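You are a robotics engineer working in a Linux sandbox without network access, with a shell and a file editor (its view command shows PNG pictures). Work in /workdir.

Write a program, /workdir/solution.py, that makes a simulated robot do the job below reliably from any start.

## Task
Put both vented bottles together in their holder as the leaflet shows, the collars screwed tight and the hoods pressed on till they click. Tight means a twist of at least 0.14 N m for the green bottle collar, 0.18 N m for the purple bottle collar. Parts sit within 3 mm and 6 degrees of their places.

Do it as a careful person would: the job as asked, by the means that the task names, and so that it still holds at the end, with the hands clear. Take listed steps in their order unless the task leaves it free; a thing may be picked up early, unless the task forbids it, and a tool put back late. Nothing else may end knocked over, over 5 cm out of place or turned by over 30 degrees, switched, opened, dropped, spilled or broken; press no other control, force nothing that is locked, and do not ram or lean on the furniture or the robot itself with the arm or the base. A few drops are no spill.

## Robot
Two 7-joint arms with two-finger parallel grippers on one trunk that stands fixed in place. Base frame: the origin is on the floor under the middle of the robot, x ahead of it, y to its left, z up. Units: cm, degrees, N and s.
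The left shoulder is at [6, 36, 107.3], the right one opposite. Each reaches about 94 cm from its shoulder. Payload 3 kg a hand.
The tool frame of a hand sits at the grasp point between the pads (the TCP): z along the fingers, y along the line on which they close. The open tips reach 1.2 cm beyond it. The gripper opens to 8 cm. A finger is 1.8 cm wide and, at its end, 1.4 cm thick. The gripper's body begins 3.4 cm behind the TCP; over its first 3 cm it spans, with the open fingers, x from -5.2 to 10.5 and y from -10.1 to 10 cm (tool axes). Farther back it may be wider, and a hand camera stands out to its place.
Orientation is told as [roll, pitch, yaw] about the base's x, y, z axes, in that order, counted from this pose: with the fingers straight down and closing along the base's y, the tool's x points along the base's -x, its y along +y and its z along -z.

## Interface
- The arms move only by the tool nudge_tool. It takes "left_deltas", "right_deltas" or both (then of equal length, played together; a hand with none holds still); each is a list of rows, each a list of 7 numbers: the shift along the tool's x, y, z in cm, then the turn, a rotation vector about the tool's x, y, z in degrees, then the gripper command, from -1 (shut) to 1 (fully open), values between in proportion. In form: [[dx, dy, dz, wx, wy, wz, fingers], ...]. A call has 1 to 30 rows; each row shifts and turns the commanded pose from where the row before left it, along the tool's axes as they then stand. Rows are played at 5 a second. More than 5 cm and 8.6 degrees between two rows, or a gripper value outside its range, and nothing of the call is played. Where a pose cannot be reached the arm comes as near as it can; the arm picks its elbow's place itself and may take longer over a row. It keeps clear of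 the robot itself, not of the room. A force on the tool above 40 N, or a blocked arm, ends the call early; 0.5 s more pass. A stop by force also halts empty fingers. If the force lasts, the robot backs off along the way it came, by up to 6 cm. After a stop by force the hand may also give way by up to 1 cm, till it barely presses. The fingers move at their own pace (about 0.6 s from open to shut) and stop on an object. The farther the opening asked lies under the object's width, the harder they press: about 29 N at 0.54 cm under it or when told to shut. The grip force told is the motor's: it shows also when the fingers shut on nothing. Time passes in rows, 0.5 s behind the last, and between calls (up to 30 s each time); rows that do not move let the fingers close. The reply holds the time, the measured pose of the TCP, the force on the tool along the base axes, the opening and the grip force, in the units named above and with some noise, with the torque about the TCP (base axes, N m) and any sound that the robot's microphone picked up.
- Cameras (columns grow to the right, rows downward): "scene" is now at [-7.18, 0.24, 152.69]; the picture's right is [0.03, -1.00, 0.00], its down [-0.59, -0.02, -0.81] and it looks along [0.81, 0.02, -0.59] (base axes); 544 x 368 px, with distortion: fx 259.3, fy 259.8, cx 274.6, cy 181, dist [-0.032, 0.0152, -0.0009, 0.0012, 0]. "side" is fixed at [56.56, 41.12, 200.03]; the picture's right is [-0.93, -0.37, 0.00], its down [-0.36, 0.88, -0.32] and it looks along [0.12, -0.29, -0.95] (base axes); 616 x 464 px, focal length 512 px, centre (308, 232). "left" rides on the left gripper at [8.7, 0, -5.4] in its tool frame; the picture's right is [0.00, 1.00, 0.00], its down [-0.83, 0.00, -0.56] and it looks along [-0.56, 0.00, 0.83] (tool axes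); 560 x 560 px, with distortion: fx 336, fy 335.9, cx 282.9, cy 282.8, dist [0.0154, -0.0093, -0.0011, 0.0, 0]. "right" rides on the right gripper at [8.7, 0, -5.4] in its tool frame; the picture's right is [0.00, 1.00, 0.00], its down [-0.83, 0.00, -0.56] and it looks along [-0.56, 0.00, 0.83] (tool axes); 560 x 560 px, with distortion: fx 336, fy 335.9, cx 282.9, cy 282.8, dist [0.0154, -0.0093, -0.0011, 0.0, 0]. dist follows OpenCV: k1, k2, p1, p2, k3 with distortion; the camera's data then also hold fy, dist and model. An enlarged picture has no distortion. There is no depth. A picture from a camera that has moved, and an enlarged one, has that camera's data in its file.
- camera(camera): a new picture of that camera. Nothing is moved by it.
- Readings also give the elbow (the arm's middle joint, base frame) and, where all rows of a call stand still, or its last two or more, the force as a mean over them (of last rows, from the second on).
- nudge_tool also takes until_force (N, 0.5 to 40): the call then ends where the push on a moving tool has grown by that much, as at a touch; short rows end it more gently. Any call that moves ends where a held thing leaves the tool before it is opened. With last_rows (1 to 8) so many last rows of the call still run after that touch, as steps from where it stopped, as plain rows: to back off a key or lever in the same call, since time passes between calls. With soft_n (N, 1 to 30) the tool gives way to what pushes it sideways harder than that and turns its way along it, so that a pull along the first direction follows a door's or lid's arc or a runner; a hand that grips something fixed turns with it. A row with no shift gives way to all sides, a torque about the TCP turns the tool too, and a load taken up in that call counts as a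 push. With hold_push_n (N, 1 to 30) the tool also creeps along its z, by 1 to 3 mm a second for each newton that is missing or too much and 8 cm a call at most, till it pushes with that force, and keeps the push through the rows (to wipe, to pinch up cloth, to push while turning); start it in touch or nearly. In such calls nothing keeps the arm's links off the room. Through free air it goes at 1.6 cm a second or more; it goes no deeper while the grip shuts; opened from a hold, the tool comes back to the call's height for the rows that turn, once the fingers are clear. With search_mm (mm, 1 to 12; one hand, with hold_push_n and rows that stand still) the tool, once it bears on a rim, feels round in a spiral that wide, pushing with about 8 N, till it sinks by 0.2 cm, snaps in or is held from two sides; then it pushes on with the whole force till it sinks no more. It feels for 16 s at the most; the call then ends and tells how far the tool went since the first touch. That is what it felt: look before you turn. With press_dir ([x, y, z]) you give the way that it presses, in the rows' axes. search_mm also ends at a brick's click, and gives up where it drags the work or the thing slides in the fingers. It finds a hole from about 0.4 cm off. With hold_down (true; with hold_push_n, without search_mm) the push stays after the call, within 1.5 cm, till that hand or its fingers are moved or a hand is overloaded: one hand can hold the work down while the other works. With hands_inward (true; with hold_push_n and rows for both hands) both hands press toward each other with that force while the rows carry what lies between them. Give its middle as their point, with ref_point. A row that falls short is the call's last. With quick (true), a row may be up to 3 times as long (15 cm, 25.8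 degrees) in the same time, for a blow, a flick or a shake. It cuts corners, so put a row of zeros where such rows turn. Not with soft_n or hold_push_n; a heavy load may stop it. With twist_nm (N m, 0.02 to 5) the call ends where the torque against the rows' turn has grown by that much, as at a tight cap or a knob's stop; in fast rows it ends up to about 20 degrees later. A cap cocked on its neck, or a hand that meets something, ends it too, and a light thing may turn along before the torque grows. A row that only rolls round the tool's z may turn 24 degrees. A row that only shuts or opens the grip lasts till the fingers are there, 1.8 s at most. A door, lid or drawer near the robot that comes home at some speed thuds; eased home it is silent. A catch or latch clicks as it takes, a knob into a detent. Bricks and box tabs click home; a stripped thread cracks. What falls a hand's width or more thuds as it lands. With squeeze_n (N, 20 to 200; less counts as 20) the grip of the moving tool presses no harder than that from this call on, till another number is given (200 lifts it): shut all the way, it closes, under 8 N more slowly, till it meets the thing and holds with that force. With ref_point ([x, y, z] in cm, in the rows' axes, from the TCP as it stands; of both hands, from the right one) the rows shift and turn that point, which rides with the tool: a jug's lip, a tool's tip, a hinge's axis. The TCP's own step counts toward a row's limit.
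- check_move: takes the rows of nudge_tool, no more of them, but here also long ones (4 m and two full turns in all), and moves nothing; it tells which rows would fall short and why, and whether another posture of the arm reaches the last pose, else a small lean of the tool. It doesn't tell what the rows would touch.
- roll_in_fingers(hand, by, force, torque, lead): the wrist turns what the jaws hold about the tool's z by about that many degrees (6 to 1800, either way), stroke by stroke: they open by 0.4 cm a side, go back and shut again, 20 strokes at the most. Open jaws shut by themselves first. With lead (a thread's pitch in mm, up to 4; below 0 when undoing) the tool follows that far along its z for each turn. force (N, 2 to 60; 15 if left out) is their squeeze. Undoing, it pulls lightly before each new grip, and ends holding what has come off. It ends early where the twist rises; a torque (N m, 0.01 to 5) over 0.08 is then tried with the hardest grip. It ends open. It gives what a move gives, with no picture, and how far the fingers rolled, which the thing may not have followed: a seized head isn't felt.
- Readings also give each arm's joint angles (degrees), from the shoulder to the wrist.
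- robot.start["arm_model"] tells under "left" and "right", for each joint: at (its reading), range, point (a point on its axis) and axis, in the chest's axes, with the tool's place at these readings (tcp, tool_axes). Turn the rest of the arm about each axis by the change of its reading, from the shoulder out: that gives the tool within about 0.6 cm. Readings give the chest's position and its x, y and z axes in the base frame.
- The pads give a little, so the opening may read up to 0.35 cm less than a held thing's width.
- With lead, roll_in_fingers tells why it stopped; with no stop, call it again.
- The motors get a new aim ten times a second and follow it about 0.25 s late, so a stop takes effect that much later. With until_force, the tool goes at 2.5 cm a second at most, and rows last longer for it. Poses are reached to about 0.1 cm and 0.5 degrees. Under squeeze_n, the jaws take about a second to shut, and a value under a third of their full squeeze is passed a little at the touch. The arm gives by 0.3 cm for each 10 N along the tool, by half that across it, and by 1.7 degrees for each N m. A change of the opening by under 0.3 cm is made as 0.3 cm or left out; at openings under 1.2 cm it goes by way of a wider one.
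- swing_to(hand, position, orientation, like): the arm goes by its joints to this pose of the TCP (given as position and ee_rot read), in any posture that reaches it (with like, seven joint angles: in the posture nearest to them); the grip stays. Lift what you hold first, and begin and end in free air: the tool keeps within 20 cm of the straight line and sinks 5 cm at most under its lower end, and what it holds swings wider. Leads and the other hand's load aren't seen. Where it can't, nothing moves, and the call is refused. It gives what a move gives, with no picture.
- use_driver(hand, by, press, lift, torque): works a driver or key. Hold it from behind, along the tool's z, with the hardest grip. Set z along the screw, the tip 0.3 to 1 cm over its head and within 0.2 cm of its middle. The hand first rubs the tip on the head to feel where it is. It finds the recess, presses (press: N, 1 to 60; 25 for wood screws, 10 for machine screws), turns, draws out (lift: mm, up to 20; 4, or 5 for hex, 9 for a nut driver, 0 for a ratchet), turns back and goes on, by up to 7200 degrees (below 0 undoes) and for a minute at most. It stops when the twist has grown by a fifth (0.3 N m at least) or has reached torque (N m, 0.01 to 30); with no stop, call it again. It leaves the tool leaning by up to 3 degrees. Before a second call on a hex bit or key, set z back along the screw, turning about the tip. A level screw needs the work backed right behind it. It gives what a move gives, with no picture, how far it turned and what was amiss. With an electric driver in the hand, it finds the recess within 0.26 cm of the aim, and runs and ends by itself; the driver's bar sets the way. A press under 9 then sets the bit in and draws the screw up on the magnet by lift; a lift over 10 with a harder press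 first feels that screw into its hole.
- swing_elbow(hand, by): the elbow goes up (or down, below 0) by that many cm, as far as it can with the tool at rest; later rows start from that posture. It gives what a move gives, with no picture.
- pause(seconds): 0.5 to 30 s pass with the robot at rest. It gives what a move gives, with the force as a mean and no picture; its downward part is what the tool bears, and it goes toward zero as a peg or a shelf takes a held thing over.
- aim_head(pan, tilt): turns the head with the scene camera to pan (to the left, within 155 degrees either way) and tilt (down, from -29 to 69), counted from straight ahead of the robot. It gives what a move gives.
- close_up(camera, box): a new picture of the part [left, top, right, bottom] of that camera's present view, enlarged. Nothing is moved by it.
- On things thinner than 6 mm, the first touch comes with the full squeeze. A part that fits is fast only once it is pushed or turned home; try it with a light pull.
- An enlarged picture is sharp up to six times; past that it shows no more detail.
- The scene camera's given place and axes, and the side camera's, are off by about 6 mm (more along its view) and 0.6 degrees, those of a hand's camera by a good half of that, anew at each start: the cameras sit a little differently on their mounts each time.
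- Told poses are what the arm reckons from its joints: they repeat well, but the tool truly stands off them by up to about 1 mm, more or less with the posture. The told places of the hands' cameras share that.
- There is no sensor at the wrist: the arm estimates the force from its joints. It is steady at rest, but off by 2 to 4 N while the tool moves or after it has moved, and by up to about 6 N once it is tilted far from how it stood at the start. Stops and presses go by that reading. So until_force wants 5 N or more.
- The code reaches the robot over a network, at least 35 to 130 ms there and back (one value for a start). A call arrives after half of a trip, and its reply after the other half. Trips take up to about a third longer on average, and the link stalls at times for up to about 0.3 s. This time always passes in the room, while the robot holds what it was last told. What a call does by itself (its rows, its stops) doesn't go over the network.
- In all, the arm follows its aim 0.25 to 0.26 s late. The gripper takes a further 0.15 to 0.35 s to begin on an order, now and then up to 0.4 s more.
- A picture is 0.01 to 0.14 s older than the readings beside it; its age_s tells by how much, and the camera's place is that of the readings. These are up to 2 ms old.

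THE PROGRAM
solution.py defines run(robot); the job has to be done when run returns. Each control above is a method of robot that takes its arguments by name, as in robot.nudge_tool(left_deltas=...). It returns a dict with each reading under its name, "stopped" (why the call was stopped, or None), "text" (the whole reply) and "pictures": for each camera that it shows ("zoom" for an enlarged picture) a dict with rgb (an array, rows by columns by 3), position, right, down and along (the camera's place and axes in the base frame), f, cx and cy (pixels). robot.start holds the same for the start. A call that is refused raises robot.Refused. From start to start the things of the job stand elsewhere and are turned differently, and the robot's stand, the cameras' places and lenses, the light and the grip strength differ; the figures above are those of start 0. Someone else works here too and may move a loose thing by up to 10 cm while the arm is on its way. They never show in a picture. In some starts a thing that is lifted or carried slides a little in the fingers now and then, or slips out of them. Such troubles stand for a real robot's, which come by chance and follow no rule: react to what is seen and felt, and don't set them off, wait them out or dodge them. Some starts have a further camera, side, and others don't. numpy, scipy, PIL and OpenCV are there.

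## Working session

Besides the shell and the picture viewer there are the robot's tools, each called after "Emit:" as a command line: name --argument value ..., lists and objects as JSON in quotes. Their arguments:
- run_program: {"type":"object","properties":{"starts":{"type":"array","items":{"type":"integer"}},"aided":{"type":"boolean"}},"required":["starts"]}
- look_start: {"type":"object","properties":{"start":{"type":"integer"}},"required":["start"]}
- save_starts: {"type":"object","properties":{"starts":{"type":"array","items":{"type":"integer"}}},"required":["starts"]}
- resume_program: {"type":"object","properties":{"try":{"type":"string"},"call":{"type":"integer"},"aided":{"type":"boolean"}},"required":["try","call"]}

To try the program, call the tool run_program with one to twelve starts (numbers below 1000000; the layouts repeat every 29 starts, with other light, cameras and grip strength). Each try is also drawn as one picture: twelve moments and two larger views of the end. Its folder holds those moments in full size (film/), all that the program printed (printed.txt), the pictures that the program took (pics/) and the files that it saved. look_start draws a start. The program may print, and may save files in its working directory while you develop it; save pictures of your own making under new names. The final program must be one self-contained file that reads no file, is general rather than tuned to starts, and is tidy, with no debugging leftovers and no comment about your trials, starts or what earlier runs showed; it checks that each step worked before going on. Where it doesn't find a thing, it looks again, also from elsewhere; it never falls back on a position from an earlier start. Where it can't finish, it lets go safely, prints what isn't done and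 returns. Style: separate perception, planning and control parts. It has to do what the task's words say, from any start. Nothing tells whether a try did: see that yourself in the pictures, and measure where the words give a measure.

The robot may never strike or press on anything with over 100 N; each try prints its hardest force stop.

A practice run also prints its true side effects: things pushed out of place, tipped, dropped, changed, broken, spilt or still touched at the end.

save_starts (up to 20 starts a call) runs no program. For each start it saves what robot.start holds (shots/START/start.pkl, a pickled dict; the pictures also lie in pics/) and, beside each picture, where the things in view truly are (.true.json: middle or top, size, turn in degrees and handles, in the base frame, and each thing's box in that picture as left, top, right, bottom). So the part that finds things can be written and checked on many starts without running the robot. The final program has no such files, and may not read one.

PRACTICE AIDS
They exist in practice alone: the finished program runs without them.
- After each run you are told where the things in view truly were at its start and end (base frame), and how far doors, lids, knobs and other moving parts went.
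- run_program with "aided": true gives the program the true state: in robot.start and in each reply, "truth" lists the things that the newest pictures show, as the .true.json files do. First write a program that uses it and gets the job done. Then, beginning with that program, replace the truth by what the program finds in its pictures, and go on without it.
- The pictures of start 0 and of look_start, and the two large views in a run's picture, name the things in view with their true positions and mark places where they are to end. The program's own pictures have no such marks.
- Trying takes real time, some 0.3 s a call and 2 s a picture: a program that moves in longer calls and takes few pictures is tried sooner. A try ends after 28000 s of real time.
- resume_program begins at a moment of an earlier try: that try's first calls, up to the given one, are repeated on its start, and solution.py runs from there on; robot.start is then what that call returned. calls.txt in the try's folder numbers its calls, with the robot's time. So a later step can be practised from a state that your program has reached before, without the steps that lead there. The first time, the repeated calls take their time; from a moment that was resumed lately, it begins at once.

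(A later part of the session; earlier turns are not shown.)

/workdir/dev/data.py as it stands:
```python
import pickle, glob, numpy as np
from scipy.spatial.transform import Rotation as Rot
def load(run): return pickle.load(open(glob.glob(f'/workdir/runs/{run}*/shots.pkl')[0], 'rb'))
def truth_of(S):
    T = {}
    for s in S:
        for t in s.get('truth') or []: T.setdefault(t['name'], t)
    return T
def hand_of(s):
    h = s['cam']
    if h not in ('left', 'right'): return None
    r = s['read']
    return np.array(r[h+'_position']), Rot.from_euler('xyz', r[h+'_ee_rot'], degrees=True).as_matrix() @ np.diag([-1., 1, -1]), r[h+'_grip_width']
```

```bash
cd /workdir; head -330 src/e_act.py
```

```text
# ----------------------------------------------------------------------------
# Control
# ----------------------------------------------------------------------------

MOST_TRIES = 8
LONGEST_THREAD = 900

# Grip forces for carrying each part, and for turning and steadying.
SQUEEZE = {"bottle": 25, "vent": 25, "teat": 20, "collar": 60, "hood": 25}
GENTLE, FIRM = 22, 40

# The successive pushes that set a load down, and those that wedge a squeezed teat over the vent's knob.
SETTING, WEDGING = (6, 9), (14, 18, 18)


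def proves(twists, least, noise):
    """Whether the latest of these noisy readings show a twist of at least this much."""
    return any(np.mean(twists[-count:]) > least + noise / count ** 0.5 for count in range(1, len(twists) + 1))


class Link:
    """The robot's latest readings and the clicks that it has heard."""

    def __init__(self, robot):
        self.robot, self.readings, self.clicks = robot, robot.start, 0

    def nudge(self, **arguments):
        try:
            self.readings = self.robot.nudge_tool(**arguments)
        except self.robot.Refused as refusal:
            raise Trouble(f"a move was refused: {refusal}") from refusal
        self.clicks += any(line.startswith("heard") and "snap" in line for line in self.readings["text"].splitlines())
        return self.readings


class Arm:
    """One arm with its gripper and camera."""

    def __init__(self, link, side):
        self.link, self.side = link, side
        self.sign = 1 if side == "left" else -1
        start = link.readings
        self.mount = Mount(start["pictures"][side])
        chest = np.array(start["chest axes"], float).T
        self.shoulder = np.array(start["chest position"]) + chest @ start["arm_model"][side]["point"][0]
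        self.fingers = 1.0
        self.load = self.came_in = None
        self.working = self.calibrated = False

    def reading(self, name):
        return np.array(self.link.readings[f"{self.side}_{name}"], float)

    @property
    def pose(self):
        axes = Rotation.from_euler("xyz", self.reading("ee_rot"), degrees=True).as_matrix() @ FINGERS_DOWN
        return Body(None, self.reading("position"), axes)

    @property
    def opening(self):
        return float(self.reading("grip_width"))

    def play(self, rows, **options):
        """Plays rows of shift and turn with the fingers as they are; returns why it stopped, if it did."""
        before = self.pose
        rows = [[*map(float, row), self.fingers] for row in rows]
        reply = self.link.nudge(**{f"{self.side}_deltas": rows}, **options)
        if self.load is not None:
            self.load.body = self.load.body.carried(before, self.pose)
        if "out of reach" in reply["text"]:
            raise Trouble("a pose was out of reach")
        return reply["stopped"]

    def can_follow(self, poses):
        """Whether the arm can go through the poses, with the other arm where it is."""
        rows = [[*map(float, row), self.fingers] for row in rows_along([self.pose, *poses])]
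        return "fall short" not in self.link.robot.check_move(**{f"{self.side}_deltas": rows})["text"]

    def move(self, *poses, step=4.0, **options):
        """Goes through the poses in straight lines, leaning on the way as its reach asks; returns why it stopped."""
        way = [self.pose, *(in_reach(self.shoulder, pose) for pose in poses[:-1]), poses[-1]]
        rows = rows_along(stepped(way, step))
        for first in range(0, len(rows), 30):
            stopped = self.play(rows[first:first + 30], **options)
            if stopped:
                return stopped
        return None

    def go(self, *poses, within=0.3, **options):
        """Goes through the poses and ends within this distance of the last."""
        goal = poses[-1]
        for _ in range(5):
            stopped = self.move(*poses, **options)
            self.check_load()
            if stopped and "held thing" not in stopped:
                raise Trouble(f"the {self.side} hand met something")
            now = self.pose
            if apart(now, goal) < within:
                return
            poses = [raised_to(goal, now.place[2]), goal] if stopped else [goal]
        if np.linalg.norm(now.place - goal.place) > within + 0.3:
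            raise Trouble(f"the {self.side} hand does not get there")

    def rest(self):
        self.play(np.zeros((2, 6)))

    def holds(self, part):
        return self.reading("gripper_force") > 0.9 and 0.5 * part.width < self.opening < part.width + 0.4

    def check_load(self):
        part = self.load
        if part is not None and not self.holds(part):
            self.rest()
            if not self.holds(part):
                self.load = None
                raise Trouble(f"the {part.name} slipped out of the fingers")

    def open_to(self, width, **options):
        self.fingers = float(np.clip(width / 4 - 1, -1, 1))
        self.play(np.zeros((1, 6)), **options)

    def turn(self, angle, sink=0.0, **options):
        """Turns clockwise about the upright through the pads while sinking; returns by how much it turned."""
        first, count = self.pose, int(angle / 5) + 1
        down = -UP @ first.axes / count
        self.play([[*(down * sink), *(down * angle)]] * count + [np.zeros(6)] * 2, ref_point=PAD.tolist(), **options)
        return bearing(heading(first)) - bearing(heading(self.pose))

    def twist(self, point):
        """The torque on the tool about the upright through a point."""
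        lever = (self.pose.place - point) / 100
        return self.reading("ft_torque")[2] + np.cross(lever, self.reading("wrist_force"))[2]

    def look(self):
        picture = self.link.robot.camera(camera=self.side)["pictures"][self.side]
        return View(picture, self.mount, (self.pose, self.opening))


class Job:
    """Carries out the leaflet's steps."""

    def __init__(self, robot):
        self.world = World()
        self.planner = Planner(self.world)
        self.link = Link(robot)
        self.arms = [Arm(self.link, "left"), Arm(self.link, "right")]
        self.holder_tries = 2

    # Getting about

    def travel_height(self, arm):
        """The tool's height at which it and its load pass over everything."""
        if arm.load is None:
            return self.world.top() + 2.8
        hangs = np.linalg.norm(arm.pose.place - arm.load.body.place)
        return self.world.top(arm.load.body) + 2.0 + max(hangs, 1.3)

    def way_over(self, arm, pose):
        """The way up and over everything to a pose, or to above it if it is low."""
        height = self.travel_height(arm)
        return unwound(arm, *(in_reach(arm.shoulder, raised_to(end, height)) for end in (arm.pose, pose)))

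    def pass_over(self, arm, pose, **options):
        arm.go(*self.way_over(arm, pose), **options)

    def make_way(self, arm):
        for other in self.arms:
            if other is not arm and other.working:
                self.park(other)

    def travel(self, arm, pose, **options):
        """Passes over to a pose once the other arm has made way."""
        self.make_way(arm)
        arm.working = True
        self.pass_over(arm, pose, **options)

    def best_followed(self, options, complaint):
        """Of options that begin with a merit, an arm and a pose, the best that the arm's joints can follow."""
        for _, arm, pose, *more in sorted(options, key=itemgetter(0), reverse=True)[:40]:
            self.make_way(arm)
            if arm.can_follow([*self.way_over(arm, pose), pose]):
                return arm, pose, *more
        raise Trouble(complaint)

    def park(self, arm):
        self.pass_over(arm, self.planner.resting_pose(arm), within=1.0)
        arm.working = False

    def look_from(self, arm, target, yaw, lean, distance):
        pose = self.planner.viewpoint(arm, np.array(target, float), yaw, lean, distance, self.travel_height(arm))
        self.travel(arm, pose, within=0.2)
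        return arm.look()

    # Finding things

    def survey(self, arm):
        """Finds the things on one side, and how that hand's camera sits."""
        world = self.world
        for y in (24, 34, 14):
            views = [self.look_from(arm, (73, y * arm.sign, world.counter + 5), 0, 0, 34)]
            near = [part for part in world.find_loose(views) if part.body.place[1] * arm.sign > 0]
            marks = [part.body for part in near if part.kind in ("teat", "collar", "hood")]
            if len(marks) > 1:
                break
        else:
            raise Trouble(f"too few parts show on the {arm.side}")
        middle = np.mean([body.place for body in marks], 0) + 4 * UP
        for yaw, lean in ((-55, 5), (-15, 28), (45, 15), (10, -12)):
            views.append(self.look_from(arm, middle, yaw * arm.sign, lean, 31))
        world.counter += calibrate(marks, views, world.bodies(*marks)).moved[-1]
        arm.calibrated = True
        for part in near:
            part.sureness = GOOD
        for part in world.find_loose(views):
            if part.kind == "vent" and part.body.place[1] * arm.sign > 0:
                world.find_rack(part.kit, views)
        world.find_holder(views)

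    def sweep(self, near):
        """Yields pairs of views, taken near a body and then across the counter."""
        first = 0 if near is None else near.place[1]
        for y in (first, *sorted((-36, -12, 12, 36), key=lambda y: abs(y - first))):
            arm = max(self.arms, key=lambda arm: (arm.load is not None, abs(y) < 9 and arm.working, arm.sign * y))
            if arm.sign * y > -15:
                spot = (76, y, self.world.counter + 4)
                yield [self.look_from(arm, spot, yaw * arm.sign, lean, 32) for yaw, lean in ((15, 10), (-25, 5))]

    def find_holder(self):
        """Looks for the holder; returns the views that show it."""
        world = self.world
        for views in self.sweep(world.holder):
            if world.holder is not None and world.see_holder(views[-1], SURE) or world.find_holder(views):
                return views
        raise Trouble("the holder is not to be found")

    def find_part(self, part):
        """Looks for a loose part till it is sure of it or has looked everywhere, and anew at the things round it."""
        world = self.world
        for views in self.sweep(part.kit.rack):
            world.find_rack(part.kit, views)
            world.find_loose(views)
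            world.find_fallen(part, views)
            if part.body is not None and part.sureness > SURE:
                return
        if part.body is None:
            raise Trouble(f"the {part.name} is not to be found")

    def take_stock(self):
        """Sees again where the holder is, what tops each stack and whether the part at work is on one."""
        world = self.world
        at_work, views = world.next_part(), self.find_holder()
        for kit in world.kits:
            world.square_up(kit)
            for part in reversed(kit.parts):
                if part.placed or part is at_work:
                    if any(world.see_seated(part, view, FAINT if part.placed else GOOD) for view in views):
                        break
                    part.mislay()

    # Taking and setting down

    def take(self, part):
        """Grips a part where it stands or lies and lifts it; returns the arm."""
        world, planner = self.world, self.planner
        arm, pose = (None, None) if part.body.toppled else planner.pick(self.arms, part)
        if arm is None:
            options = planner.odd_grips(self.arms, part)
            arm, pose, (part.hold, part.width) = self.best_followed(options, f"no hand can take the {part.name}")
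        part.tried.append(pose)
        back = -0.4 * max(self.travel_height(arm) - pose.place[2] - 8, 0) * unit(-pose.axes[:, 0] * [1, 1, 0])
        arm.fingers = min((part.width + ROOM) / 4 - 1, 1)
        self.travel(arm, shifted(pose, back), within=0.2)
        over = part.body.hull()[:, 2].max() - part.body.at(part.hold)[2] + 2.5
        for lift in (over, 0.0, 0.0):
            old = part.body
            if not world.see_again(part, arm.look()):
                raise Trouble(f"the {part.name} has been moved")
            pose = planner.low_grip(part.body.at(part.hold), pose.axes)
            if np.linalg.norm(part.body.middle - old.middle) > 0.5:
                raise Trouble(f"the {part.name} has shifted")
            if np.linalg.norm(arm.pose.place - pose.place) < 0.12:
                break
            goal = shifted(pose, lift * UP)
            arm.go(raised_to(goal, arm.pose.place[2]), goal, within=0.1, step=2.0, until_force=10)
        self.grip(arm, part)
        part.home, part.taken = part.body, arm.pose
        part.body = Body(part.held_shape, part.body.place, part.body.axes)
        arm.load = part
        arm.go(shifted(arm.pose, (part.clear + 0.8 if part.kind == "vent" else 2.0) * UP), step=1.5)
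        return arm

    def grip(self, arm, part):
        arm.open_to(0, squeeze_n=SQUEEZE[part.kind])
        if not arm.holds(part):
            raise Trouble(f"the fingers did not shut on the {part.name}")

    def let_go(self, arm, part):
        arm.load = None
        arm.open_to(part.width + ROOM)
        part.body = part.body.reshaped(part.shape)

    def lower(self, arm, pose, pushes=SETTING):
        """Goes straight down to a pose and a little past it till the load bears; returns how far short it ends."""
        for force in pushes:
            arm.move(shifted(pose, -0.25 * UP), step=0.3, until_force=force)
            short = arm.pose.place[2] - pose.place[2]
            if short < 0.3:
                break
        return short

    def set_in(self, arm, part):
        """Carries a held part over its place, lines it up by sight and sets it in."""
        world, planner = self.world, self.planner
        hover = (part.clear + 1.0) * UP
        pose, seen_from_afar = None, False
        for _ in range(7):
            if pose is None:
                pose, tried_at = planner.put(arm, part, world.seat(part), world.stack(part.kit)), None
                self.travel(arm, shifted(pose, hover), within=0.2)
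            view = arm.look()
            if not world.see_held(part, view):
                raise Trouble(f"the {part.name} does not show in the hand")
            seen = world.see_seat(part, view)
            if part.needs_fastening and tried_at is not None:
                if not seen or np.linalg.norm(world.seat(part).place - tried_at) > 0.6:
                    # The part has caught on its bottle and lifted it.
                    self.lower(arm, pose)
                    world.square_up(part.kit)
                    return
            if not (seen or seen_from_afar):
                seen_from_afar = any(world.see_seat(part, view) for view in self.find_holder())
```

```bash
cd /workdir; tail -n +331 src/e_act.py
```

```text
                pose = None
                continue
            pose = planner.bring(arm.pose, part, world.seat(part), pose.axes)
            goal = shifted(pose, hover)
            if np.linalg.norm(arm.pose.place - goal.place) > 0.5:
                arm.go(raised_to(goal, arm.pose.place[2]), goal, within=0.1, step=2.0)
            elif self.seats(arm, part, pose):
                return
            else:
                tried_at = world.seat(part).place
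                arm.go(goal, within=0.1, step=1.5)
        raise Trouble(f"the {part.name} does not go in")

    def seats(self, arm, part, pose):
        """Lowers a held part to the pose that seats it; tells whether it got there, if only by sliding."""
        near = shifted(pose, min(part.clear + 0.4, 3.3 if part.kind == "bottle" else 1.7) * UP)
        arm.go(raised_to(near, arm.pose.place[2]), within=0.1)
        pushes = WEDGING if part.kind == "teat" else SETTING
        short = np.inf if arm.move(near, step=1.0, until_force=8) else self.lower(arm, pose, pushes)
        return short < 0.4 or self.world.see_held(part, arm.look()) and self.world.sits(part)

    def check_seated(self, arm, part):
        """Backs off from a part that has been let go and sees that it sits in its place."""
        arm.go(shifted(arm.pose, 3.0 * UP), within=0.2, step=2.0)
        if not (self.world.see_seated(part, arm.look()) and part.placed):
            raise Trouble(f"the {part.name} does not sit in its place")

    def place(self, part):
        """Takes a part, sets it in its place and sees that it sits there."""
        if part.body is None:
            self.find_part(part)
        part.turned = 0.0
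        arm = self.take(part)
        if part.hold != part.grips[0][0] or not goes_straight_in(arm.pose, part.body):
            self.world.see_held(part, arm.look())
            options = self.planner.lay_downs(arm, part)
            _, pose = self.best_followed(options, f"there is no room to turn the {part.name} over")
            self.set_down(arm, shifted(pose, 0.2 * UP))
            raise Trouble(f"the {part.name} needs a new grip")
        clicks = self.link.clicks
        self.set_in(arm, part)
        self.let_go(arm, part)
        part.fastened = part.kind == "hood" and self.link.clicks > clicks
        self.check_seated(arm, part)

    def set_down(self, arm, pose):
        """Carries what a hand holds to a pose and lets it go there, or where it bears."""
        part = arm.load
        self.travel(arm, shifted(pose, (part.clear + 1.5) * UP), within=0.1)
        arm.move(shifted(pose, 1.5 * UP), step=1.0, until_force=8)
        self.lower(arm, pose)
        self.let_go(arm, part)

    def put_back(self, arm):
        """Sets what a hand holds down where it came from."""
        part = arm.load
        pose = in_reach(arm.shoulder, self.planner.bring(arm.pose, part, part.home, part.taken.axes))
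        self.set_down(arm, shifted(pose, -0.5 * UP))

    def draw_holder_near(self):
        """Moves the empty holder a few centimetres if it stands too far off for both hands to work on a bottle."""
        world = self.world
        goal = self.planner.holder_place(self.arms)
        if goal is world.holder:
            return
        arm, pose = self.planner.cup_grip(self.arms, goal)
        arm.fingers = (CUP_WIDTH + ROOM) / 4 - 1
        self.travel(arm, pose, within=0.2)
        for lift in (3.5, 0.0):
            old = world.holder
            if not world.see_holder(arm.look()) or np.linalg.norm(world.holder.place - old.place) > 0.5:
                raise Trouble("the holder has been moved")
            pose, goal = pose.carried(old, world.holder), goal.carried(old, world.holder)
            over = shifted(pose, lift * UP)
            arm.go(raised_to(over, arm.pose.place[2]), over, within=0.1, step=2.0, until_force=10)
        arm.open_to(0, squeeze_n=FIRM)
        if abs(arm.opening - CUP_WIDTH) > 0.5:
            raise Trouble("the fingers did not shut on the holder")
        self.holder_tries = 0
        pose = arm.pose.carried(world.holder, goal)
        arm.go(shifted(arm.pose, 0.3 * UP), shifted(pose, 0.3 * UP), within=0.15, step=0.5, until_force=10)
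        self.lower(arm, shifted(pose, 0.2 * UP))
        world.move_holder(goal)
        arm.open_to(CUP_WIDTH + ROOM)
        arm.go(shifted(pose, 5 * UP), step=2.0)
        if not world.see_holder(arm.look(), SURE):
            self.find_holder()

    # Screwing and pressing

    def press_home(self, hood):
        """Presses on a hood with the shut fingertips till it clicks."""
        arm, pose = self.planner.pressing(self.arms, hood)
        self.travel(arm, pose, within=0.2)
        arm.open_to(0, squeeze_n=20)
        arm.go(shifted(pose, 0.5 * UP), within=0.1, step=1.5, until_force=10)
        clicks, idle = self.link.clicks, arm.reading("wrist_force")[2]
        for _ in range(12):
            arm.play([[*(-0.25 * UP @ arm.pose.axes), 0, 0, 0]])
            if self.link.clicks > clicks or arm.reading("wrist_force")[2] - idle > 31:
                break
        hood.fastened = self.link.clicks > clicks
        arm.go(shifted(pose, 1.0 * UP), step=1.0)
        arm.open_to(hood.width + ROOM)
        self.check_seated(arm, hood)
        if not hood.fastened:
            hood.placed = False
            raise Trouble(f"the {hood.name} has not clicked")

    def centre_on(self, arm, collar, axes, lift):
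        """Lines up the open hand by sight with a collar on its bottle, this high above the grip."""
        for _ in range(2):
            if not self.world.see_collar(collar, arm.look()):
                raise Trouble(f"the {collar.name} is not where it was")
            goal = tool_at(collar.kit.turning_point() + lift * UP, axes)
            if np.linalg.norm(arm.pose.place - goal.place) > 0.1:
                arm.go(raised_to(goal, arm.pose.place[2]), goal, within=0.1, step=1.5, until_force=10)

    def set_back(self, arm, height):
        """Lowers a raised bottle till the tool is at this height, feeling for the cup if it lands on the rim."""
        for _ in range(3):
            if self.lower(arm, shifted(arm.pose, (height - arm.pose.place[2]) * UP)) < 1.0:
                return
            arm.play(np.zeros((2, 6)), hold_push_n=8, search_mm=8, press_dir=(-UP @ arm.pose.axes).tolist())

    @contextmanager
    def raising(self, plan, collar):
        """The turning hand holds a bottle raised by its collar; afterwards it sets it down and opens."""
        arm = plan.turner
        lowest = arm.pose.place[2]
        try:
            if plan.lift:
                self.grip(arm, collar)
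                arm.go(shifted(arm.pose, plan.lift * UP), within=0.1, step=1.0)
            yield
        finally:
            if plan.lift and arm.holds(collar):
                self.set_back(arm, lowest)
            arm.open_to(collar.width + ROOM)

    @contextmanager
    def steadying(self, plan, bottle):
        """The steadying hand comes in from the front and holds a bottle; afterwards it leaves the same way."""
        arm, held = plan.steady, beside(bottle.body, plan.held.place[2], plan.held.axes)
        wide = 2 * (bottle.shape.radius + ROOM)
        ways = list(self.planner.ways_in(arm, held, wide))
        way = next((way for way in ways if arm.can_follow([*way, held])), None)
        if way is None:
            raise Trouble(f"the {arm.side} hand finds no way to the {bottle.name}")
        try:
            arm.fingers, arm.came_in = wide / 4 - 1, (held, [way, *ways])
            arm.go(*way, within=0.2)
            arm.go(held, within=0.1, step=1.5, until_force=8)
            arm.open_to(0, squeeze_n=FIRM)
            if abs(arm.opening - 2 * bottle.shape.radius) > 0.6:
                raise Trouble(f"the fingers did not shut on the {bottle.name}")
            yield
        finally:
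            arm.open_to(wide)
            self.withdraw(arm)

    @staticmethod
    def withdraw(arm):
        """Takes a steadying hand back out by a way that its joints can follow."""
        held, ways = arm.came_in
        exits = [way_back(way, arm.pose, held) for way in ways]
        arm.go(*next(filter(arm.can_follow, exits), exits[0]), within=1.0, step=3.0)
        arm.came_in = None

    @staticmethod
    def twist(plan, collar):
        """The twist on a collar: the mean of what both hands feel."""
        point = collar.kit.turning_point()
        return (plan.turner.twist(point) - plan.steady.twist(point)) / 2

    def run_up(self, plan, collar, idle):
        """Turns a gripped collar in small steps; returns after how many degrees it felt tight, if it did."""
        twists, noise = [], 0.35 if collar.turned < LONGEST_THREAD else 0.15
        for angle in range(2, plan.angle + 1, 2):
            collar.turned += plan.turner.turn(2)
            twists.append(self.twist(plan, collar) - idle)
            if proves(twists, collar.kit.tight, noise) and collar.turned > THREAD:
                return angle
            if twists[-1] > 0.6:
                break
        return None

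    def wind_down(self, plan, collar):
        """Turns a collar down its thread, quickly at first, till it proves tight in three fresh grips running."""
        arm, start = plan.turner, plan.turner.pose
        idle, proofs, most = [], 0, max(collar.turned, LONGEST_THREAD) + 150
        while proofs < 3:
            if collar.turned > most:
                raise Trouble(f"the {collar.name} does not get tight")
            arm.open_to(collar.width + ROOM)
            arm.go(start, within=0.15, step=2.0)
            idle.append(self.twist(plan, collar))
            to_run = THREAD - 15 - collar.turned
            arm.open_to(0, squeeze_n=GENTLE if to_run > 5 else FIRM)
            if abs(arm.opening - collar.width) > 0.5:
                raise Trouble(f"the fingers did not shut on the {collar.name}")
            if to_run > 5:
                collar.turned += arm.turn(min(plan.angle, to_run), sink=0.15, twist_nm=0.45)
            elif (angle := self.run_up(plan, collar, np.median(idle))) is None:
                proofs = 0
            else:
                proofs = proofs + 1 if angle < 15 else 1

    def screw(self, collar):
        """Screws a collar tight with one hand while the other holds its bottle."""
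        kit = collar.kit
        self.world.square_up(kit)
        plan = self.planner.screwing(self.arms, collar, kit.tried)
        kit.tried.append(plan)
        arm = plan.turner
        arm.fingers = (collar.width + ROOM) / 4 - 1
        self.travel(arm, tool_at(kit.turning_point(), plan.axes), within=0.2)
        self.centre_on(arm, collar, plan.axes, 2.2)
        self.centre_on(arm, collar, plan.axes, 0.0)
        with self.raising(plan, collar), self.steadying(plan, kit.bottle):
            self.wind_down(plan, collar)
            collar.fastened = True
        self.check_seated(arm, collar)

    # The whole job

    def free(self, arm):
        """Empties a hand and raises it; one that is still round a bottle first backs out."""
        if arm.came_in is not None:
            self.make_way(arm)
            with suppress(Trouble):
                self.withdraw(arm)
            arm.came_in, arm.working = None, True
        elif arm.load is not None:
            self.put_back(arm)
        elif arm.reading("gripper_force") > 0.9 and arm.opening > 0.5:
            arm.open_to(arm.opening + ROOM)
        self.pass_over(arm, arm.pose)

    def go_on(self, upset):
        """Does the steps that are left; after an upset it first frees the hands and takes stock."""
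        for arm in sorted(self.arms, key=lambda arm: not arm.working):
            if arm.working or arm.came_in is not None:
                self.free(arm)
        for arm in self.arms:
            if not arm.calibrated:
                self.survey(arm)
        if upset or self.world.holder is None:
            self.take_stock()
        if self.holder_tries:
            self.holder_tries -= 1
            self.draw_holder_near()
            self.holder_tries = 0
        while part := self.world.next_part():
            if not part.placed:
                self.place(part)
            elif part.kind == "collar":
                self.screw(part)
            else:
                self.press_home(part)

    def work(self):
        """Goes on till all is done or one part has given too much trouble."""
        troubles = Counter()
        while max(troubles.values(), default=0) < MOST_TRIES:
            try:
                return self.go_on(upset=bool(troubles))
            except Trouble as trouble:
                print("Trouble:", trouble)
                troubles[self.world.next_part()] += 1

    def stand_back(self):
        """Lets go of anything still held, once that rests on something, and clears the hands away."""
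        for arm in sorted(self.arms, key=lambda arm: not arm.working):
            with suppress(Trouble):
                self.free(arm)
            with suppress(Trouble):
                if arm.load is not None:
                    self.lower(arm, shifted(arm.pose, (self.world.counter + 1.5 - arm.pose.place[2]) * UP))
                    self.let_go(arm, arm.load)
                self.park(arm)


def run(robot):
    job = Job(robot)
    try:
        job.work()
    finally:
        job.stand_back()
    undone = [part.name for part in job.world.parts if not part.done]
    print("Not done: " + ", ".join(undone) if undone else "Both bottles are together.")
```

```bash
cd /workdir; awk 'NR>=600 && NR<=700' runs/070_start213/trace.txt | cut -c1-200; cat dev/rp.py; cat dev/tail.py
```

```text
#    twist 591 0.42
404 r 3  [71.11, -6.09, 103.35] [-0.  0. 42.] F [-0.8, -2.1, 1.5] Tz 0.37 w 4.25 39.2 j 14 33 13 77 -7 70 -13 
#    twist 593 0.32
405 r 3  [71.11, -6.1, 103.34] [-0.  0. 40.] F [1.3, -2.8, 1.7] Tz 0.33 w 4.22 39.1 j 15 33 13 77 -7 70 -11 
#    twist 595 0.32
406 r 3  [71.11, -6.1, 103.35] [-0.  0. 38.] F [-0.5, -3.4, 1.4] Tz 0.32 w 4.22 39.1 j 15 33 12 77 -7 70 -9 
#    twist 597 0.37
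407 r 1  [71.09, -6.1, 103.34] [-0. -0. 37.] F [-1.0, -3.3, 0.6] Tz 0.07 w 5.52 0.1 j 15 32 12 78 -7 69 -8 
408 r 2  [71.12, -6.11, 103.26] [-1.  0. 45.] F [-0.7, -2.1, 0.6] Tz 0.12 w 5.52 0.0 j 14 33 13 77 -8 69 -16 
409 r 1 {'squeeze_n': 40} [71.1, -6.1, 103.24] [-0.  0. 45.] F [-0.8, -2.2, -0.1] Tz 0.1 w 4.28 39.3 j 14 33 13 77 -8 70 -16 
410 r 3  [71.1, -6.11, 103.24] [-0.  0. 44.] F [-0.3, -4.1, -0.6] Tz 0.37 w 4.28 40.3 j 14 33 13 77 -8 70 -14 
#    twist 598 0.36
411 r 3  [71.1, -6.1, 103.25] [-0.  0. 42.] F [-1.1, -3.2, -0.2] Tz 0.33 w 4.28 39.0 j 15 33 13 77 -8 70 -13 
#    twist 600 0.27
412 r 3  [71.11, -6.11, 103.27] [-0.  0. 40.] F [-0.4, -1.6, 1.0] Tz 0.31 w 4.25 39.2 j 15 33 12 77 -7 70 -11 
#    twist 602 0.26
413 r 3  [71.11, -6.11, 103.27] [-0.  0. 38.] F [-1.1, -2.0, 2.2] Tz 0.56 w 4.25 38.3 j 15 33 12 77 -7 70 -9 
#    twist 604 0.46
414 r 3  [71.12, -6.1, 103.27] [-0.  0. 36.] F [-1.5, -2.2, 0.6] Tz 0.64 w 4.25 38.6 j 15 33 12 77 -7 70 -7 
#    twist 605 0.59
415 l 1  [70.47, -6.4, 99.33] [ -1. -69.  21.] F [0.9, 0.9, -0.6] Tz -0.14 w 6.85 0.0 j -84 -78 102 95 12 22 73 
416 check_move every row is in reach
417 l 25  [48.09, 38.12, 118.08] [  0. -15.  -0.] F [0.9, 1.8, -2.2] Tz -0.06 w 6.85 0.1 j -12 -34 7 139 6 60 -8 
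418 r 1  [71.16, -6.11, 103.27] [-0.  0. 35.] F [-0.7, -2.2, 0.1] Tz 0.1 w 5.55 0.2 j 15 33 12 77 -7 70 -6 
419 r 2  [71.11, -6.14, 106.31] [-0.  0. 35.] F [0.9, -3.9, -1.4] Tz 0.03 w 5.55 0.0 j 15 32 12 74 -7 74 -6 
420 camera {'camera': 'right'}
     see_stack True  q 0.73 0.0s
     sits purple collar True [-0.01  0.    0.06] tilt 0.3 q 0.78 0.0s
     see_seated purple collar True   q 0.78 0.1s
421 r 12  [48.11, -38.04, 117.89] [ -0. -15.   0.] F [0.1, -3.3, 2.1] Tz 0.0 w 5.55 0.1 j -1 -34 -1 139 0 59 -2 
422 l 9  [72.23, 21.79, 112.33] [ -0. -10. -35.] F [0.7, 1.7, -1.1] Tz -0.09 w 6.45 0.1 j -2 16 15 92 0 62 -22 
423 camera {'camera': 'left'}
     see_again green collar True  q 0.90 0.0s
424 l 11 {'until_force': 10} [75.75, 19.27, 96.28] [  0. -10. -35.] F [0.2, 1.1, -1.2] Tz -0.04 w 6.45 0.1 j -1 32 16 93 -6 46 -19 
425 camera {'camera': 'left'}
     see_again green collar True  q 0.91 0.1s
426 l 3 {'until_force': 10} [75.79, 19.31, 93.47] [  0. -10. -35.] F [0.2, 1.7, -0.3] Tz 0.06 w 6.45 0.1 j 0 34 15 94 -7 43 -18 
427 camera {'camera': 'left'}
     see_again green collar True  q 0.92 0.1s
428 l 1 {'squeeze_n': 60} [75.81, 19.31, 93.5] [  0. -10. -35.] F [0.3, 2.0, -0.7] Tz 0.03 w 5.24 40.3 j 0 34 15 94 -7 43 -18 
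429 l 2  [75.79, 19.25, 95.41] [ -0. -10. -35.] F [-0.5, 1.1, -1.7] Tz 0.04 w 5.24 40.2 j 0 32 16 93 -6 45 -18 
430 l 9  [71.24, 4.32, 113.51] [  0. -11. -25.] F [0.9, 0.6, -1.8] Tz 0.02 w 5.24 40.2 j 12 25 17 77 -9 67 5 
431 camera {'camera': 'left'}
     see_held green collar True  q 0.93 0.1s
     see_stack True  q 0.72 0.1s
432 l 2  [71.36, 4.22, 112.45] [ -0. -10. -25.] F [0.6, -0.3, -1.3] Tz 0.0 w 5.24 39.8 j 12 26 17 77 -9 66 5 
433 camera {'camera': 'left'}
     see_held green collar True  q 0.92 0.1s
     see_stack True  q 0.74 0.1s
434 l 1  [71.46, 4.21, 112.44] [  0. -10. -25.] F [-0.5, 0.7, -1.9] Tz -0.03 w 5.24 39.8 j 12 27 17 76 -9 67 5 
435 l 5 {'until_force': 8} [71.42, 4.26, 108.33] [  0. -10. -25.] F [0.2, 0.9, -0.9] Tz 0.14 w 5.24 40.1 j 12 27 17 82 -9 61 5 
436 l 7 {'until_force': 6} [71.35, 4.23, 106.73] [  0. -10. -25.] F [0.1, 1.8, -0.6] Tz -0.05 w 5.24 39.6 j 12 27 17 84 -9 58 6 STOP stopped in row 7 (left hand): the force on the tool changed by as m
     lower short 0.12 q 0.74 0.0s
437 l 1  [71.36, 4.22, 106.73] [ -0. -10. -25.] F [0.1, 2.2, -0.7] Tz -0.04 w 6.54 0.0 j 12 27 17 84 -9 59 6 
438 l 2  [71.33, 4.18, 109.72] [ -0. -10. -25.] F [1.3, 0.6, -0.4] Tz -0.01 w 6.54 0.0 j 12 27 17 80 -8 63 5 
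439 camera {'camera': 'left'}
     see_stack True  q 0.73 0.1s
     sits green collar True [-0.02  0.01  0.02] tilt 0.1 q 0.91 0.0s
     see_seated green collar True   q 0.91 0.2s
# plan right -5 turn 30 lean 0 75 0.0
440 l 8  [71.45, 4.22, 112.29] [ 0. -0. 30.] F [0.8, 0.4, -1.0] Tz -0.03 w 6.54 0.0 j 20 35 8 60 -5 84 58 
441 camera {'camera': 'left'}
     see_collar True   q 0.87 0.1s
442 l 4 {'until_force': 10} [71.39, 4.17, 108.54] [-0. -0. 30.] F [0.7, 0.7, -0.9] Tz 0.05 w 6.54 0.0 j 20 34 8 67 -5 78 58 
443 camera {'camera': 'left'}
     see_collar True   q 0.90 0.1s
444 camera {'camera': 'left'}
     see_collar True   q 0.90 0.1s
445 l 3 {'until_force': 10} [71.3, 4.18, 106.27] [ 0.  0. 30.] F [0.2, 0.4, 0.5] Tz -0.02 w 6.54 0.1 j 20 34 8 69 -5 76 58 
446 camera {'camera': 'left'}
     see_collar True   q 0.87 0.1s
447 check_move every row is in reach
448 r 17  [65.53, 4.7, 100.57] [ -0. -74.  -5.] F [-0.7, -1.7, 2.7] Tz 0.16 w 7.84 0.0 j -76 -74 102 116 8 -4 71 
449 r 4 {'until_force': 8} [70.6, 4.26, 100.64] [  0. -74.  -6.] F [-1.3, -2.8, 1.3] Tz 0.37 w 7.84 0.0 j -84 -75 103 107 8 -3 70 
450 r 1 {'squeeze_n': 40} [70.61, 4.22, 100.61] [  0. -74.  -6.] F [-0.7, -2.4, 1.8] Tz 0.37 w 5.42 39.8 j -84 -75 103 107 8 -3 70 
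451 l 1  [71.27, 4.18, 106.34] [ 0.  0. 30.] F [0.6, -0.3, -1.5] Tz 0.08 w 6.54 0.1 j 20 34 8 69 -5 76 58 
452 l 1  [71.27, 4.18, 106.34] [ 0.  0. 30.] F [0.6, -0.3, -1.5] Tz 0.08 w 6.54 0.0 j 20 34 8 69 -5 76 58 
453 l 1 {'squeeze_n': 22} [71.28, 4.13, 106.35] [ 0.  0. 30.] F [0.5, 0.4, -1.1] Tz 0.03 w 5.33 18.9 j 20 34 8 69 -5 76 58 
454 l 18 {'twist_nm': 0.45} [71.34, 4.18, 106.28] [  1.   0. -45.] F [0.2, -0.7, 1.6] Tz 0.01 w 5.33 18.8 j 13 35 19 70 -11 75 -13 
455 l 1  [71.34, 4.16, 106.17] [  1.   0. -45.] F [0.3, 0.4, -0.8] Tz 0.07 w 6.54 0.0 j 12 35 19 70 -11 75 -13 
456 l 10  [71.25, 4.21, 106.34] [ 0.  0. 30.] F [0.1, 0.8, -1.4] Tz -0.03 w 6.54 0.0 j 20 34 7 70 -4 75 58 
457 l 1 {'squeeze_n': 22} [71.26, 4.11, 106.38] [ 0.  0. 30.] F [0.6, -0.1, -1.1] Tz 0.06 w 5.33 19.5 j 20 34 7 70 -4 75 58 
458 l 18 {'twist_nm': 0.45} [71.21, 4.22, 106.3] [  1.   0. -45.] F [2.6, -0.6, 1.7] Tz 0.0 w 5.33 19.3 j 13 35 18 70 -11 75 -13 
459 l 1  [71.22, 4.22, 106.2] [  0.   1. -45.] F [0.4, 0.0, -1.5] Tz -0.02 w 6.51 0.0 j 13 35 18 69 -11 76 -13 
460 l 10  [71.27, 4.15, 106.32] [ 0. -0. 30.] F [1.4, 1.0, -2.6] Tz -0.06 w 6.51 0.1 j 21 34 6 70 -4 75 57 
461 l 1 {'squeeze_n': 22} [71.28, 4.11, 106.32] [ 0. -0. 30.] F [1.8, 0.6, -1.5] Tz -0.05 w 5.27 19.3 j 21 34 6 70 -4 75 57 
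462 l 18 {'twist_nm': 0.45} [71.3, 4.16, 106.25] [  0.   0. -45.] F [1.4, 1.7, 0.8] Tz 0.07 w 5.27 19.2 j 12 35 20 70 -12 76 -13 
463 l 1  [71.28, 4.18, 106.13] [ -0.  -0. -45.] F [1.9, 0.2, -1.3] Tz 0.05 w 6.45 0.0 j 12 35 20 70 -11 75 -13 
464 l 10  [71.28, 4.15, 106.35] [ 1.  0. 30.] F [1.1, 0.5, -1.3] Tz 0.01 w 6.45 0.1 j 20 35 8 69 -5 76 58 
465 l 1 {'squeeze_n': 22} [71.3, 4.11, 106.36] [ 1.  0. 30.] F [1.6, -0.6, -2.3] Tz 0.0 w 5.33 19.5 j 20 35 8 69 -5 76 58 
466 l 18 {'twist_nm': 0.45} [71.3, 4.16, 106.3] [  1.   0. -45.] F [1.8, 2.0, 1.1] Tz -0.07 w 5.33 18.9 j 13 35 18 70 -12 75 -13 
467 l 1  [71.27, 4.17, 106.17] [  1.   0. -45.] F [0.4, 1.9, -1.1] Tz -0.02 w 6.51 0.1 j 13 35 18 70 -12 75 -13 
468 l 10  [71.27, 4.11, 106.45] [ 0.  0. 30.] F [0.5, -0.3, -1.2] Tz 0.1 w 6.51 0.1 j 21 34 7 69 -4 76 58 
469 l 1 {'squeeze_n': 22} [71.27, 4.15, 106.44] [ 0.  0. 30.] F [0.2, -2.4, -0.6] Tz 0.17 w 5.3 19.3 j 21 34 7 69 -4 76 58 
470 l 18 {'twist_nm': 0.45} [71.31, 4.16, 106.34] [  0.   0. -45.] F [2.4, 0.8, 1.6] Tz -0.1 w 5.3 19.0 j 11 35 20 70 -12 76 -12 
471 l 1  [71.25, 4.16, 106.24] [  0.   0. -45.] F [1.3, 1.4, -1.6] Tz -0.02 w 6.51 0.0 j 12 36 20 69 -12 76 -12 
472 l 10  [71.26, 4.11, 106.3] [ 0.  0. 30.] F [0.1, 0.5, -1.7] Tz -0.08 w 6.51 0.0 j 19 34 9 70 -5 75 58 
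473 l 1 {'squeeze_n': 22} [71.28, 4.1, 106.29] [ 0.  0. 30.] F [0.7, 0.0, -2.1] Tz 0.0 w 5.27 19.0 j 19 34 9 70 -5 75 58 
474 l 18 {'twist_nm': 0.45} [71.29, 4.17, 106.23] [  0.   0. -45.] F [0.7, -0.2, 1.5] Tz 0.04 w 5.27 19.6 j 12 35 19 70 -12 76 -13 
475 l 1  [71.23, 4.15, 106.14] [  0.   1. -45.] F [1.0, 0.9, -1.3] Tz 0.04 w 6.45 0.0 j 12 36 19 69 -11 76 -13 
476 l 10  [71.25, 4.16, 106.4] [ 0. -0. 30.] F [-0.1, 0.9, -1.2] Tz -0.02 w 6.45 0.1 j 20 34 7 70 -4 75 58 
exec(open('/workdir/dev/lib.py').read())
TRUE_NAMES = {'green bottle': 'tall vented bottle', 'green vent': 'wide vent tube', 'green teat': 'wide latex teat', 'green collar': 'green bottle collar', 'green hood': 'green teat hood',
              'purple bottle': 'short vented bottle', 'purple vent': 'narrow vent tube', 'purple teat': 'narrow latex teat', 'purple collar': 'purple bottle collar', 'purple hood': 'purple teat hood'}
_c = {}
def looks(run):
    if run not in _c: _c[run] = pickle.load(open(glob.glob(f'/workdir/runs/{run}*/looks.pkl')[0], 'rb'))
    return _c[run]
def restore(run, n):
    L = looks(run)[n]; st = L['state']; w = World(); w.counter = st['counter']
    f = lambda sh, b: None if b is None else Body(sh, *b)
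    w.holder = f(HOLDER, st['holder'])
    for k, r in zip(w.kits, st['racks']): k.rack = f(k.rack_shape, r)
    for p, (b, placed, held, seat, *_) in zip(w.parts, st['parts']): p.body = f(p.held_shape if held else p.shape, b); p.placed = placed; p.turned = seat if seat > 30 else 0
    pic = dict(L['cam'], rgb=cv2.imdecode(L['rgb'], 1)); m = Mount(pic); a = st['arms'][L['side'] == 'right']; m.offset, m.white = a[0].copy(), a[1]
    v = View(pic, m, (Body(None, *L['hand'][:2]), L['hand'][2])); v.load = None if a[3] is None else w.parts[a[3]]; v.truth = L['truth']
    return w, v, {p.name: p for p in w.parts}
def err(v, p):
    t = v.truth[TRUE_NAMES[p.name]]; return '%s err %s tilt %.1f/%g' % (p.name, p.body.at(p.shape.height/2)-t['centre'], p.body.tilt, t['tilt'])
def pic(w, v, bodies=None, k=1.5, found=False):
    O = [Outline(b, v, w.bodies(b)) for b in (w.bodies() if bodies is None else bodies)]
    return draw(v, O, k)
if __name__ == '__main__' and len(sys.argv) > 2 and sys.argv[0].endswith('rp.py'):
    ims = []
    for n in sys.argv[3:]:
        w, v, P = restore(sys.argv[1], int(n)); im = pic(w, v); cv2.putText(im, n, (5, 30), 0, 1, (255, 0, 0), 2); ims.append(im)
    save(ims, min(len(ims), 3 if int(sys.argv[2]) > 450 else 4), int(sys.argv[2]))


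# ---- development harness ----
import pickle, time, traceback
np.set_printoptions(precision=2, suppress=True, linewidth=170)
TRUE_NAMES = {'green bottle': 'tall vented bottle', 'green vent': 'wide vent tube', 'green teat': 'wide latex teat', 'green collar': 'green bottle collar', 'green hood': 'green teat hood',
              'purple bottle': 'short vented bottle', 'purple vent': 'narrow vent tube', 'purple teat': 'narrow latex teat', 'purple collar': 'purple bottle collar', 'purple hood': 'purple teat hood'}
DEV = dict(truth={}, n=0, log=open('trace.txt', 'w'), pics=0, job=None, states={})
def trace(*a): print(*a, file=DEV['log'], flush=True)
class Spy:
    def __init__(s, robot): s.r = robot; s.start = robot.start; s.Refused = robot.Refused; s.note(robot.start)
    def note(s, r):
        job = DEV['job']; held = [TRUE_NAMES[a.load.name] for a in job.arms if a.load] if job else []
        for t in r.get('truth') or []:
            old = DEV['truth'].get(t['name']); DEV['truth'][t['name']] = t
            if old and 'tilt' in t and t['name'] != 'carrot chunk' and t['name'] not in held + DEV.get('held', []) and (np.linalg.norm(np.subtract(old['centre'], t['centre'])) > 0.9 or abs(old.get('tilt', 0)-t['tilt']) > 8):
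                print('   TRUTH %d %s %s -> %s tilt %g yaw %g->%g' % (DEV['n'], t['name'], old['centre'], t['centre'], t['tilt'], old.get('yaw', 0), t.get('yaw', 0)))
        if r.get('truth'): DEV['held'] = held
    def __getattr__(s, name):
        def call(**k):
            DEV['n'] += 1
            r = getattr(s.r, name)(**k); s.note(r)
            if name == 'nudge_tool':
                h = 'left' if 'left_deltas' in k else 'right'
                notes = [l[:140] for l in r['text'].split('\n') if l and not l.startswith(('left_', 'right_', 'time_s', 'chest', 'head', 'left joints', 'right joints', 'stopped', 'stops so far'))]
                trace(DEV['n'], h[0], len(k[h+'_deltas']), {a: b for a, b in k.items() if a[-6:] != 'deltas' and a not in ('press_dir', 'ref_point')} or '', r[h+'_position'], np.round(r[h+'_ee_rot']), 'F', r[h+'_wrist_force'], 'Tz', r[h+'_ft_torque'][2], 'w', r[h+'_grip_width'], r[h+'_gripper_force'], 'j', *[int(x) for x in r[h+'_joint angles']], 'STOP '+r['stopped'][:90] if r['stopped'] else '', *notes)
            else: trace(DEV['n'], name, r['text'][:150] if name == 'check_move' else k)
            return r
        return call
def true_err(name, body):
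    t = DEV['truth'].get(TRUE_NAMES.get(name, name))
    if t is None or body is None: return ''
    hgt = max(t['size']) if 'vent' in name or 'bottle' in name[-6:] else t['size'][2]
    return 'err %s tilt %.1f/%g' % (body.at(body.shape.height/2) - t['centre'], body.tilt, t['tilt'])
_best_fit = best_fit
_refit = refit
def refit(*a, **k):
    b, q = _refit(*a, **k); DEV['q'] = q; return b, q
def best_fit(guesses, views, *a, **k):
    b, q = _best_fit(guesses, views, *a, **k); DEV['q'] = q; return b, q
def spy_on(cls, name, show):
    f = getattr(cls, name)
    def g(*a, **k):
        t = time.process_time(); r = f(*a, **k); trace('    ', name, show(r, *a), 'q %.2f' % DEV.get('q', 0), '%.1fs' % (time.process_time()-t)); return r
    setattr(cls, name, g)
for n in ('see_again', 'see_held'): spy_on(World, n, lambda r, w, p, *a: '%s %s %s' % (p.name, r, true_err(p.name, p.body)))
spy_on(World, 'see_collar', lambda r, w, p, *a: '%s %s %s' % (r, true_err(p.name, p.body), yaws(p)))
spy_on(World, 'see_stack', lambda r, w, k, *a: '%s %s' % (r, true_err(k.bottle.name, k.bottle.body)))
for n in ('see_holder', 'find_holder'): spy_on(World, n, lambda r, w, *a: '%s %s' % (r, true_err('twin bottle holder', w.holder)))
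spy_on(World, 'find_standing', lambda r, w, p, *a: '%s %.2f %s' % (p.name, r[1], true_err(p.name, r[0]) if r[1] > 0.3 else ''))
def yaws(p):
    T = DEV['truth']; return 'yaw %g bottle %g z %s' % (T[TRUE_NAMES[p.name]]['yaw'], T[TRUE_NAMES[p.kit.bottle.name]]['yaw'], T[TRUE_NAMES[p.name]]['foot_top_z'][0]) if TRUE_NAMES[p.name] in T else ''
spy_on(World, 'see_seated', lambda r, w, p, *a: '%s %s %s %s' % (p.name, r, true_err(p.name, p.body), yaws(p)))
spy_on(Job, 'lower', lambda r, *a: 'short %.2f' % r)
def seated(r, w, p):
    seat = w.seat(p); return '%s %s %s tilt %.1f' % (p.name, r, (p.body.middle - seat.middle) @ seat.axes, angle_between(p.body.axis, seat.axis))
spy_on(World, 'sits', seated)
_screwing, _proves = Planner.screwing, proves
def screwing(*a):
    plan = _screwing(*a); print('plan', plan.steady.side, '%.0f' % bearing(heading(plan.held)), 'turn %.0f lean %.0f' % (bearing(heading(Body(None, UP, plan.axes))), angle_between(plan.axes[:, 2], -UP)), plan.angle, plan.lift); return plan
Planner.screwing = screwing
def proves(twists, *a):
    print('   twist %d %.2f' % (DEV['job'].world.next_part().turned, twists[-1])); return _proves(twists, *a)
_look = Arm.look
def look(self):
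    v = _look(self); job = DEV['job']; DEV['pics'] += 1
    DEV['states'][DEV['n']] = dict(side=self.side, rgb=cv2.imencode('.png', v.rgb)[1], cam=dict(position=v.told_place, right=v.told_axes[:,0], down=v.told_axes[:,1], along=v.told_axes[:,2], f=v.focal[0], fy=v.focal[1], cx=v.centre[0]+PIXEL_ORIGIN, cy=v.centre[1]+PIXEL_ORIGIN, dist=v.dist),
        hand=(v.hand[0].place, v.hand[0].axes, v.hand[1]), truth=dict(DEV['truth']), state=snapshot(job))
    return v
Arm.look = look
def snapshot(job):
    w = job.world; f = lambda b: None if b is None else (b.place.copy(), b.axes.copy())
    return dict(counter=w.counter, holder=f(w.holder), racks=[f(k.rack) for k in w.kits], parts=[(f(p.body), p.placed, p.body is not None and p.body.shape is not p.shape, p.turned, p.fastened) for p in w.parts],
                arms=[(a.mount.offset.copy(), a.mount.white.copy(), a.fingers, a.load and w.parts.index(a.load)) for a in job.arms])
_init = Job.__init__
def init(self, robot): _init(self, robot); DEV['job'] = self
Job.__init__ = init
_print = print
def print(*a, **k):
    if 'file' not in k: _print('#', *a, file=DEV['log'], flush=True)
    if 'file' in k or not str(a[0]).startswith('  '): _print(*a, **k)
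_run = run
def run(robot):
    t = time.time()
    try: _run(Spy(robot))
    finally:
        pickle.dump(DEV['states'], open('looks.pkl', 'wb')); _print('calls', DEV['n'], 'pics', DEV['pics'], 'real %.0f cpu %.0f' % (time.time()-t, time.process_time()))
```

```bash
cd /workdir; cat dev/lib.py | head -40; python dev/rp.py 070_start213 400 171 185 194 196 202 420 431 439
```

```text
import sys, glob, os
sys.path.insert(0, '/workdir/dev')
from data import *
for f in sorted(glob.glob('/workdir/src/[a-d]_*.py')): exec(compile(open(f).read(), f, 'exec'))
np.set_printoptions(precision=2, suppress=True, linewidth=170)
def draw(view, outlines, k=2, box=None):
    im = cv2.resize(view.rgb, None, fx=k, fy=k, interpolation=cv2.INTER_CUBIC)
    for o in outlines:
        for p, b, w in zip(o.pixels(), o.border, o.weights):
            cv2.circle(im, tuple(np.round(((p+0.5)*k-0.5)*8).astype(int)), 8, (255, 0, 0) if b else (255, 255, 0), -1, cv2.LINE_AA, 3)
    cs, _ = cv2.findContours(cv2.resize(view.blind, None, fx=k, fy=k, interpolation=0), cv2.RETR_LIST, cv2.CHAIN_APPROX_SIMPLE)
    cv2.drawContours(im, cs, -1, (0, 255, 255), 1)
    if box is not None: im = im[int(box[1]*k):int(box[3]*k), int(box[0]*k):int(box[2]*k)]
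    return im[::-1, ::-1].copy() if view.hand is not None else im
def save(ims, n, size=None, name='s'):
    from sheet import sheet
    cv2.imwrite(f'/workdir/dev/out/{name}.png', sheet(ims, n, size)[:, :, ::-1])
NAMES = {'left': dict(bottle='tall vented bottle', vent='wide vent tube', teat='wide latex teat', collar='green bottle collar', hood='green teat hood', rack='tall bottle rack'),
         'right': dict(bottle='short vented bottle', vent='narrow vent tube', teat='narrow latex teat', collar='purple bottle collar', hood='purple teat hood', rack='short bottle rack')}
def true_body(shape, t):
    return Body(shape, [*t['centre'][:2], t['foot_top_z'][0]], yawed(t['yaw']))
```

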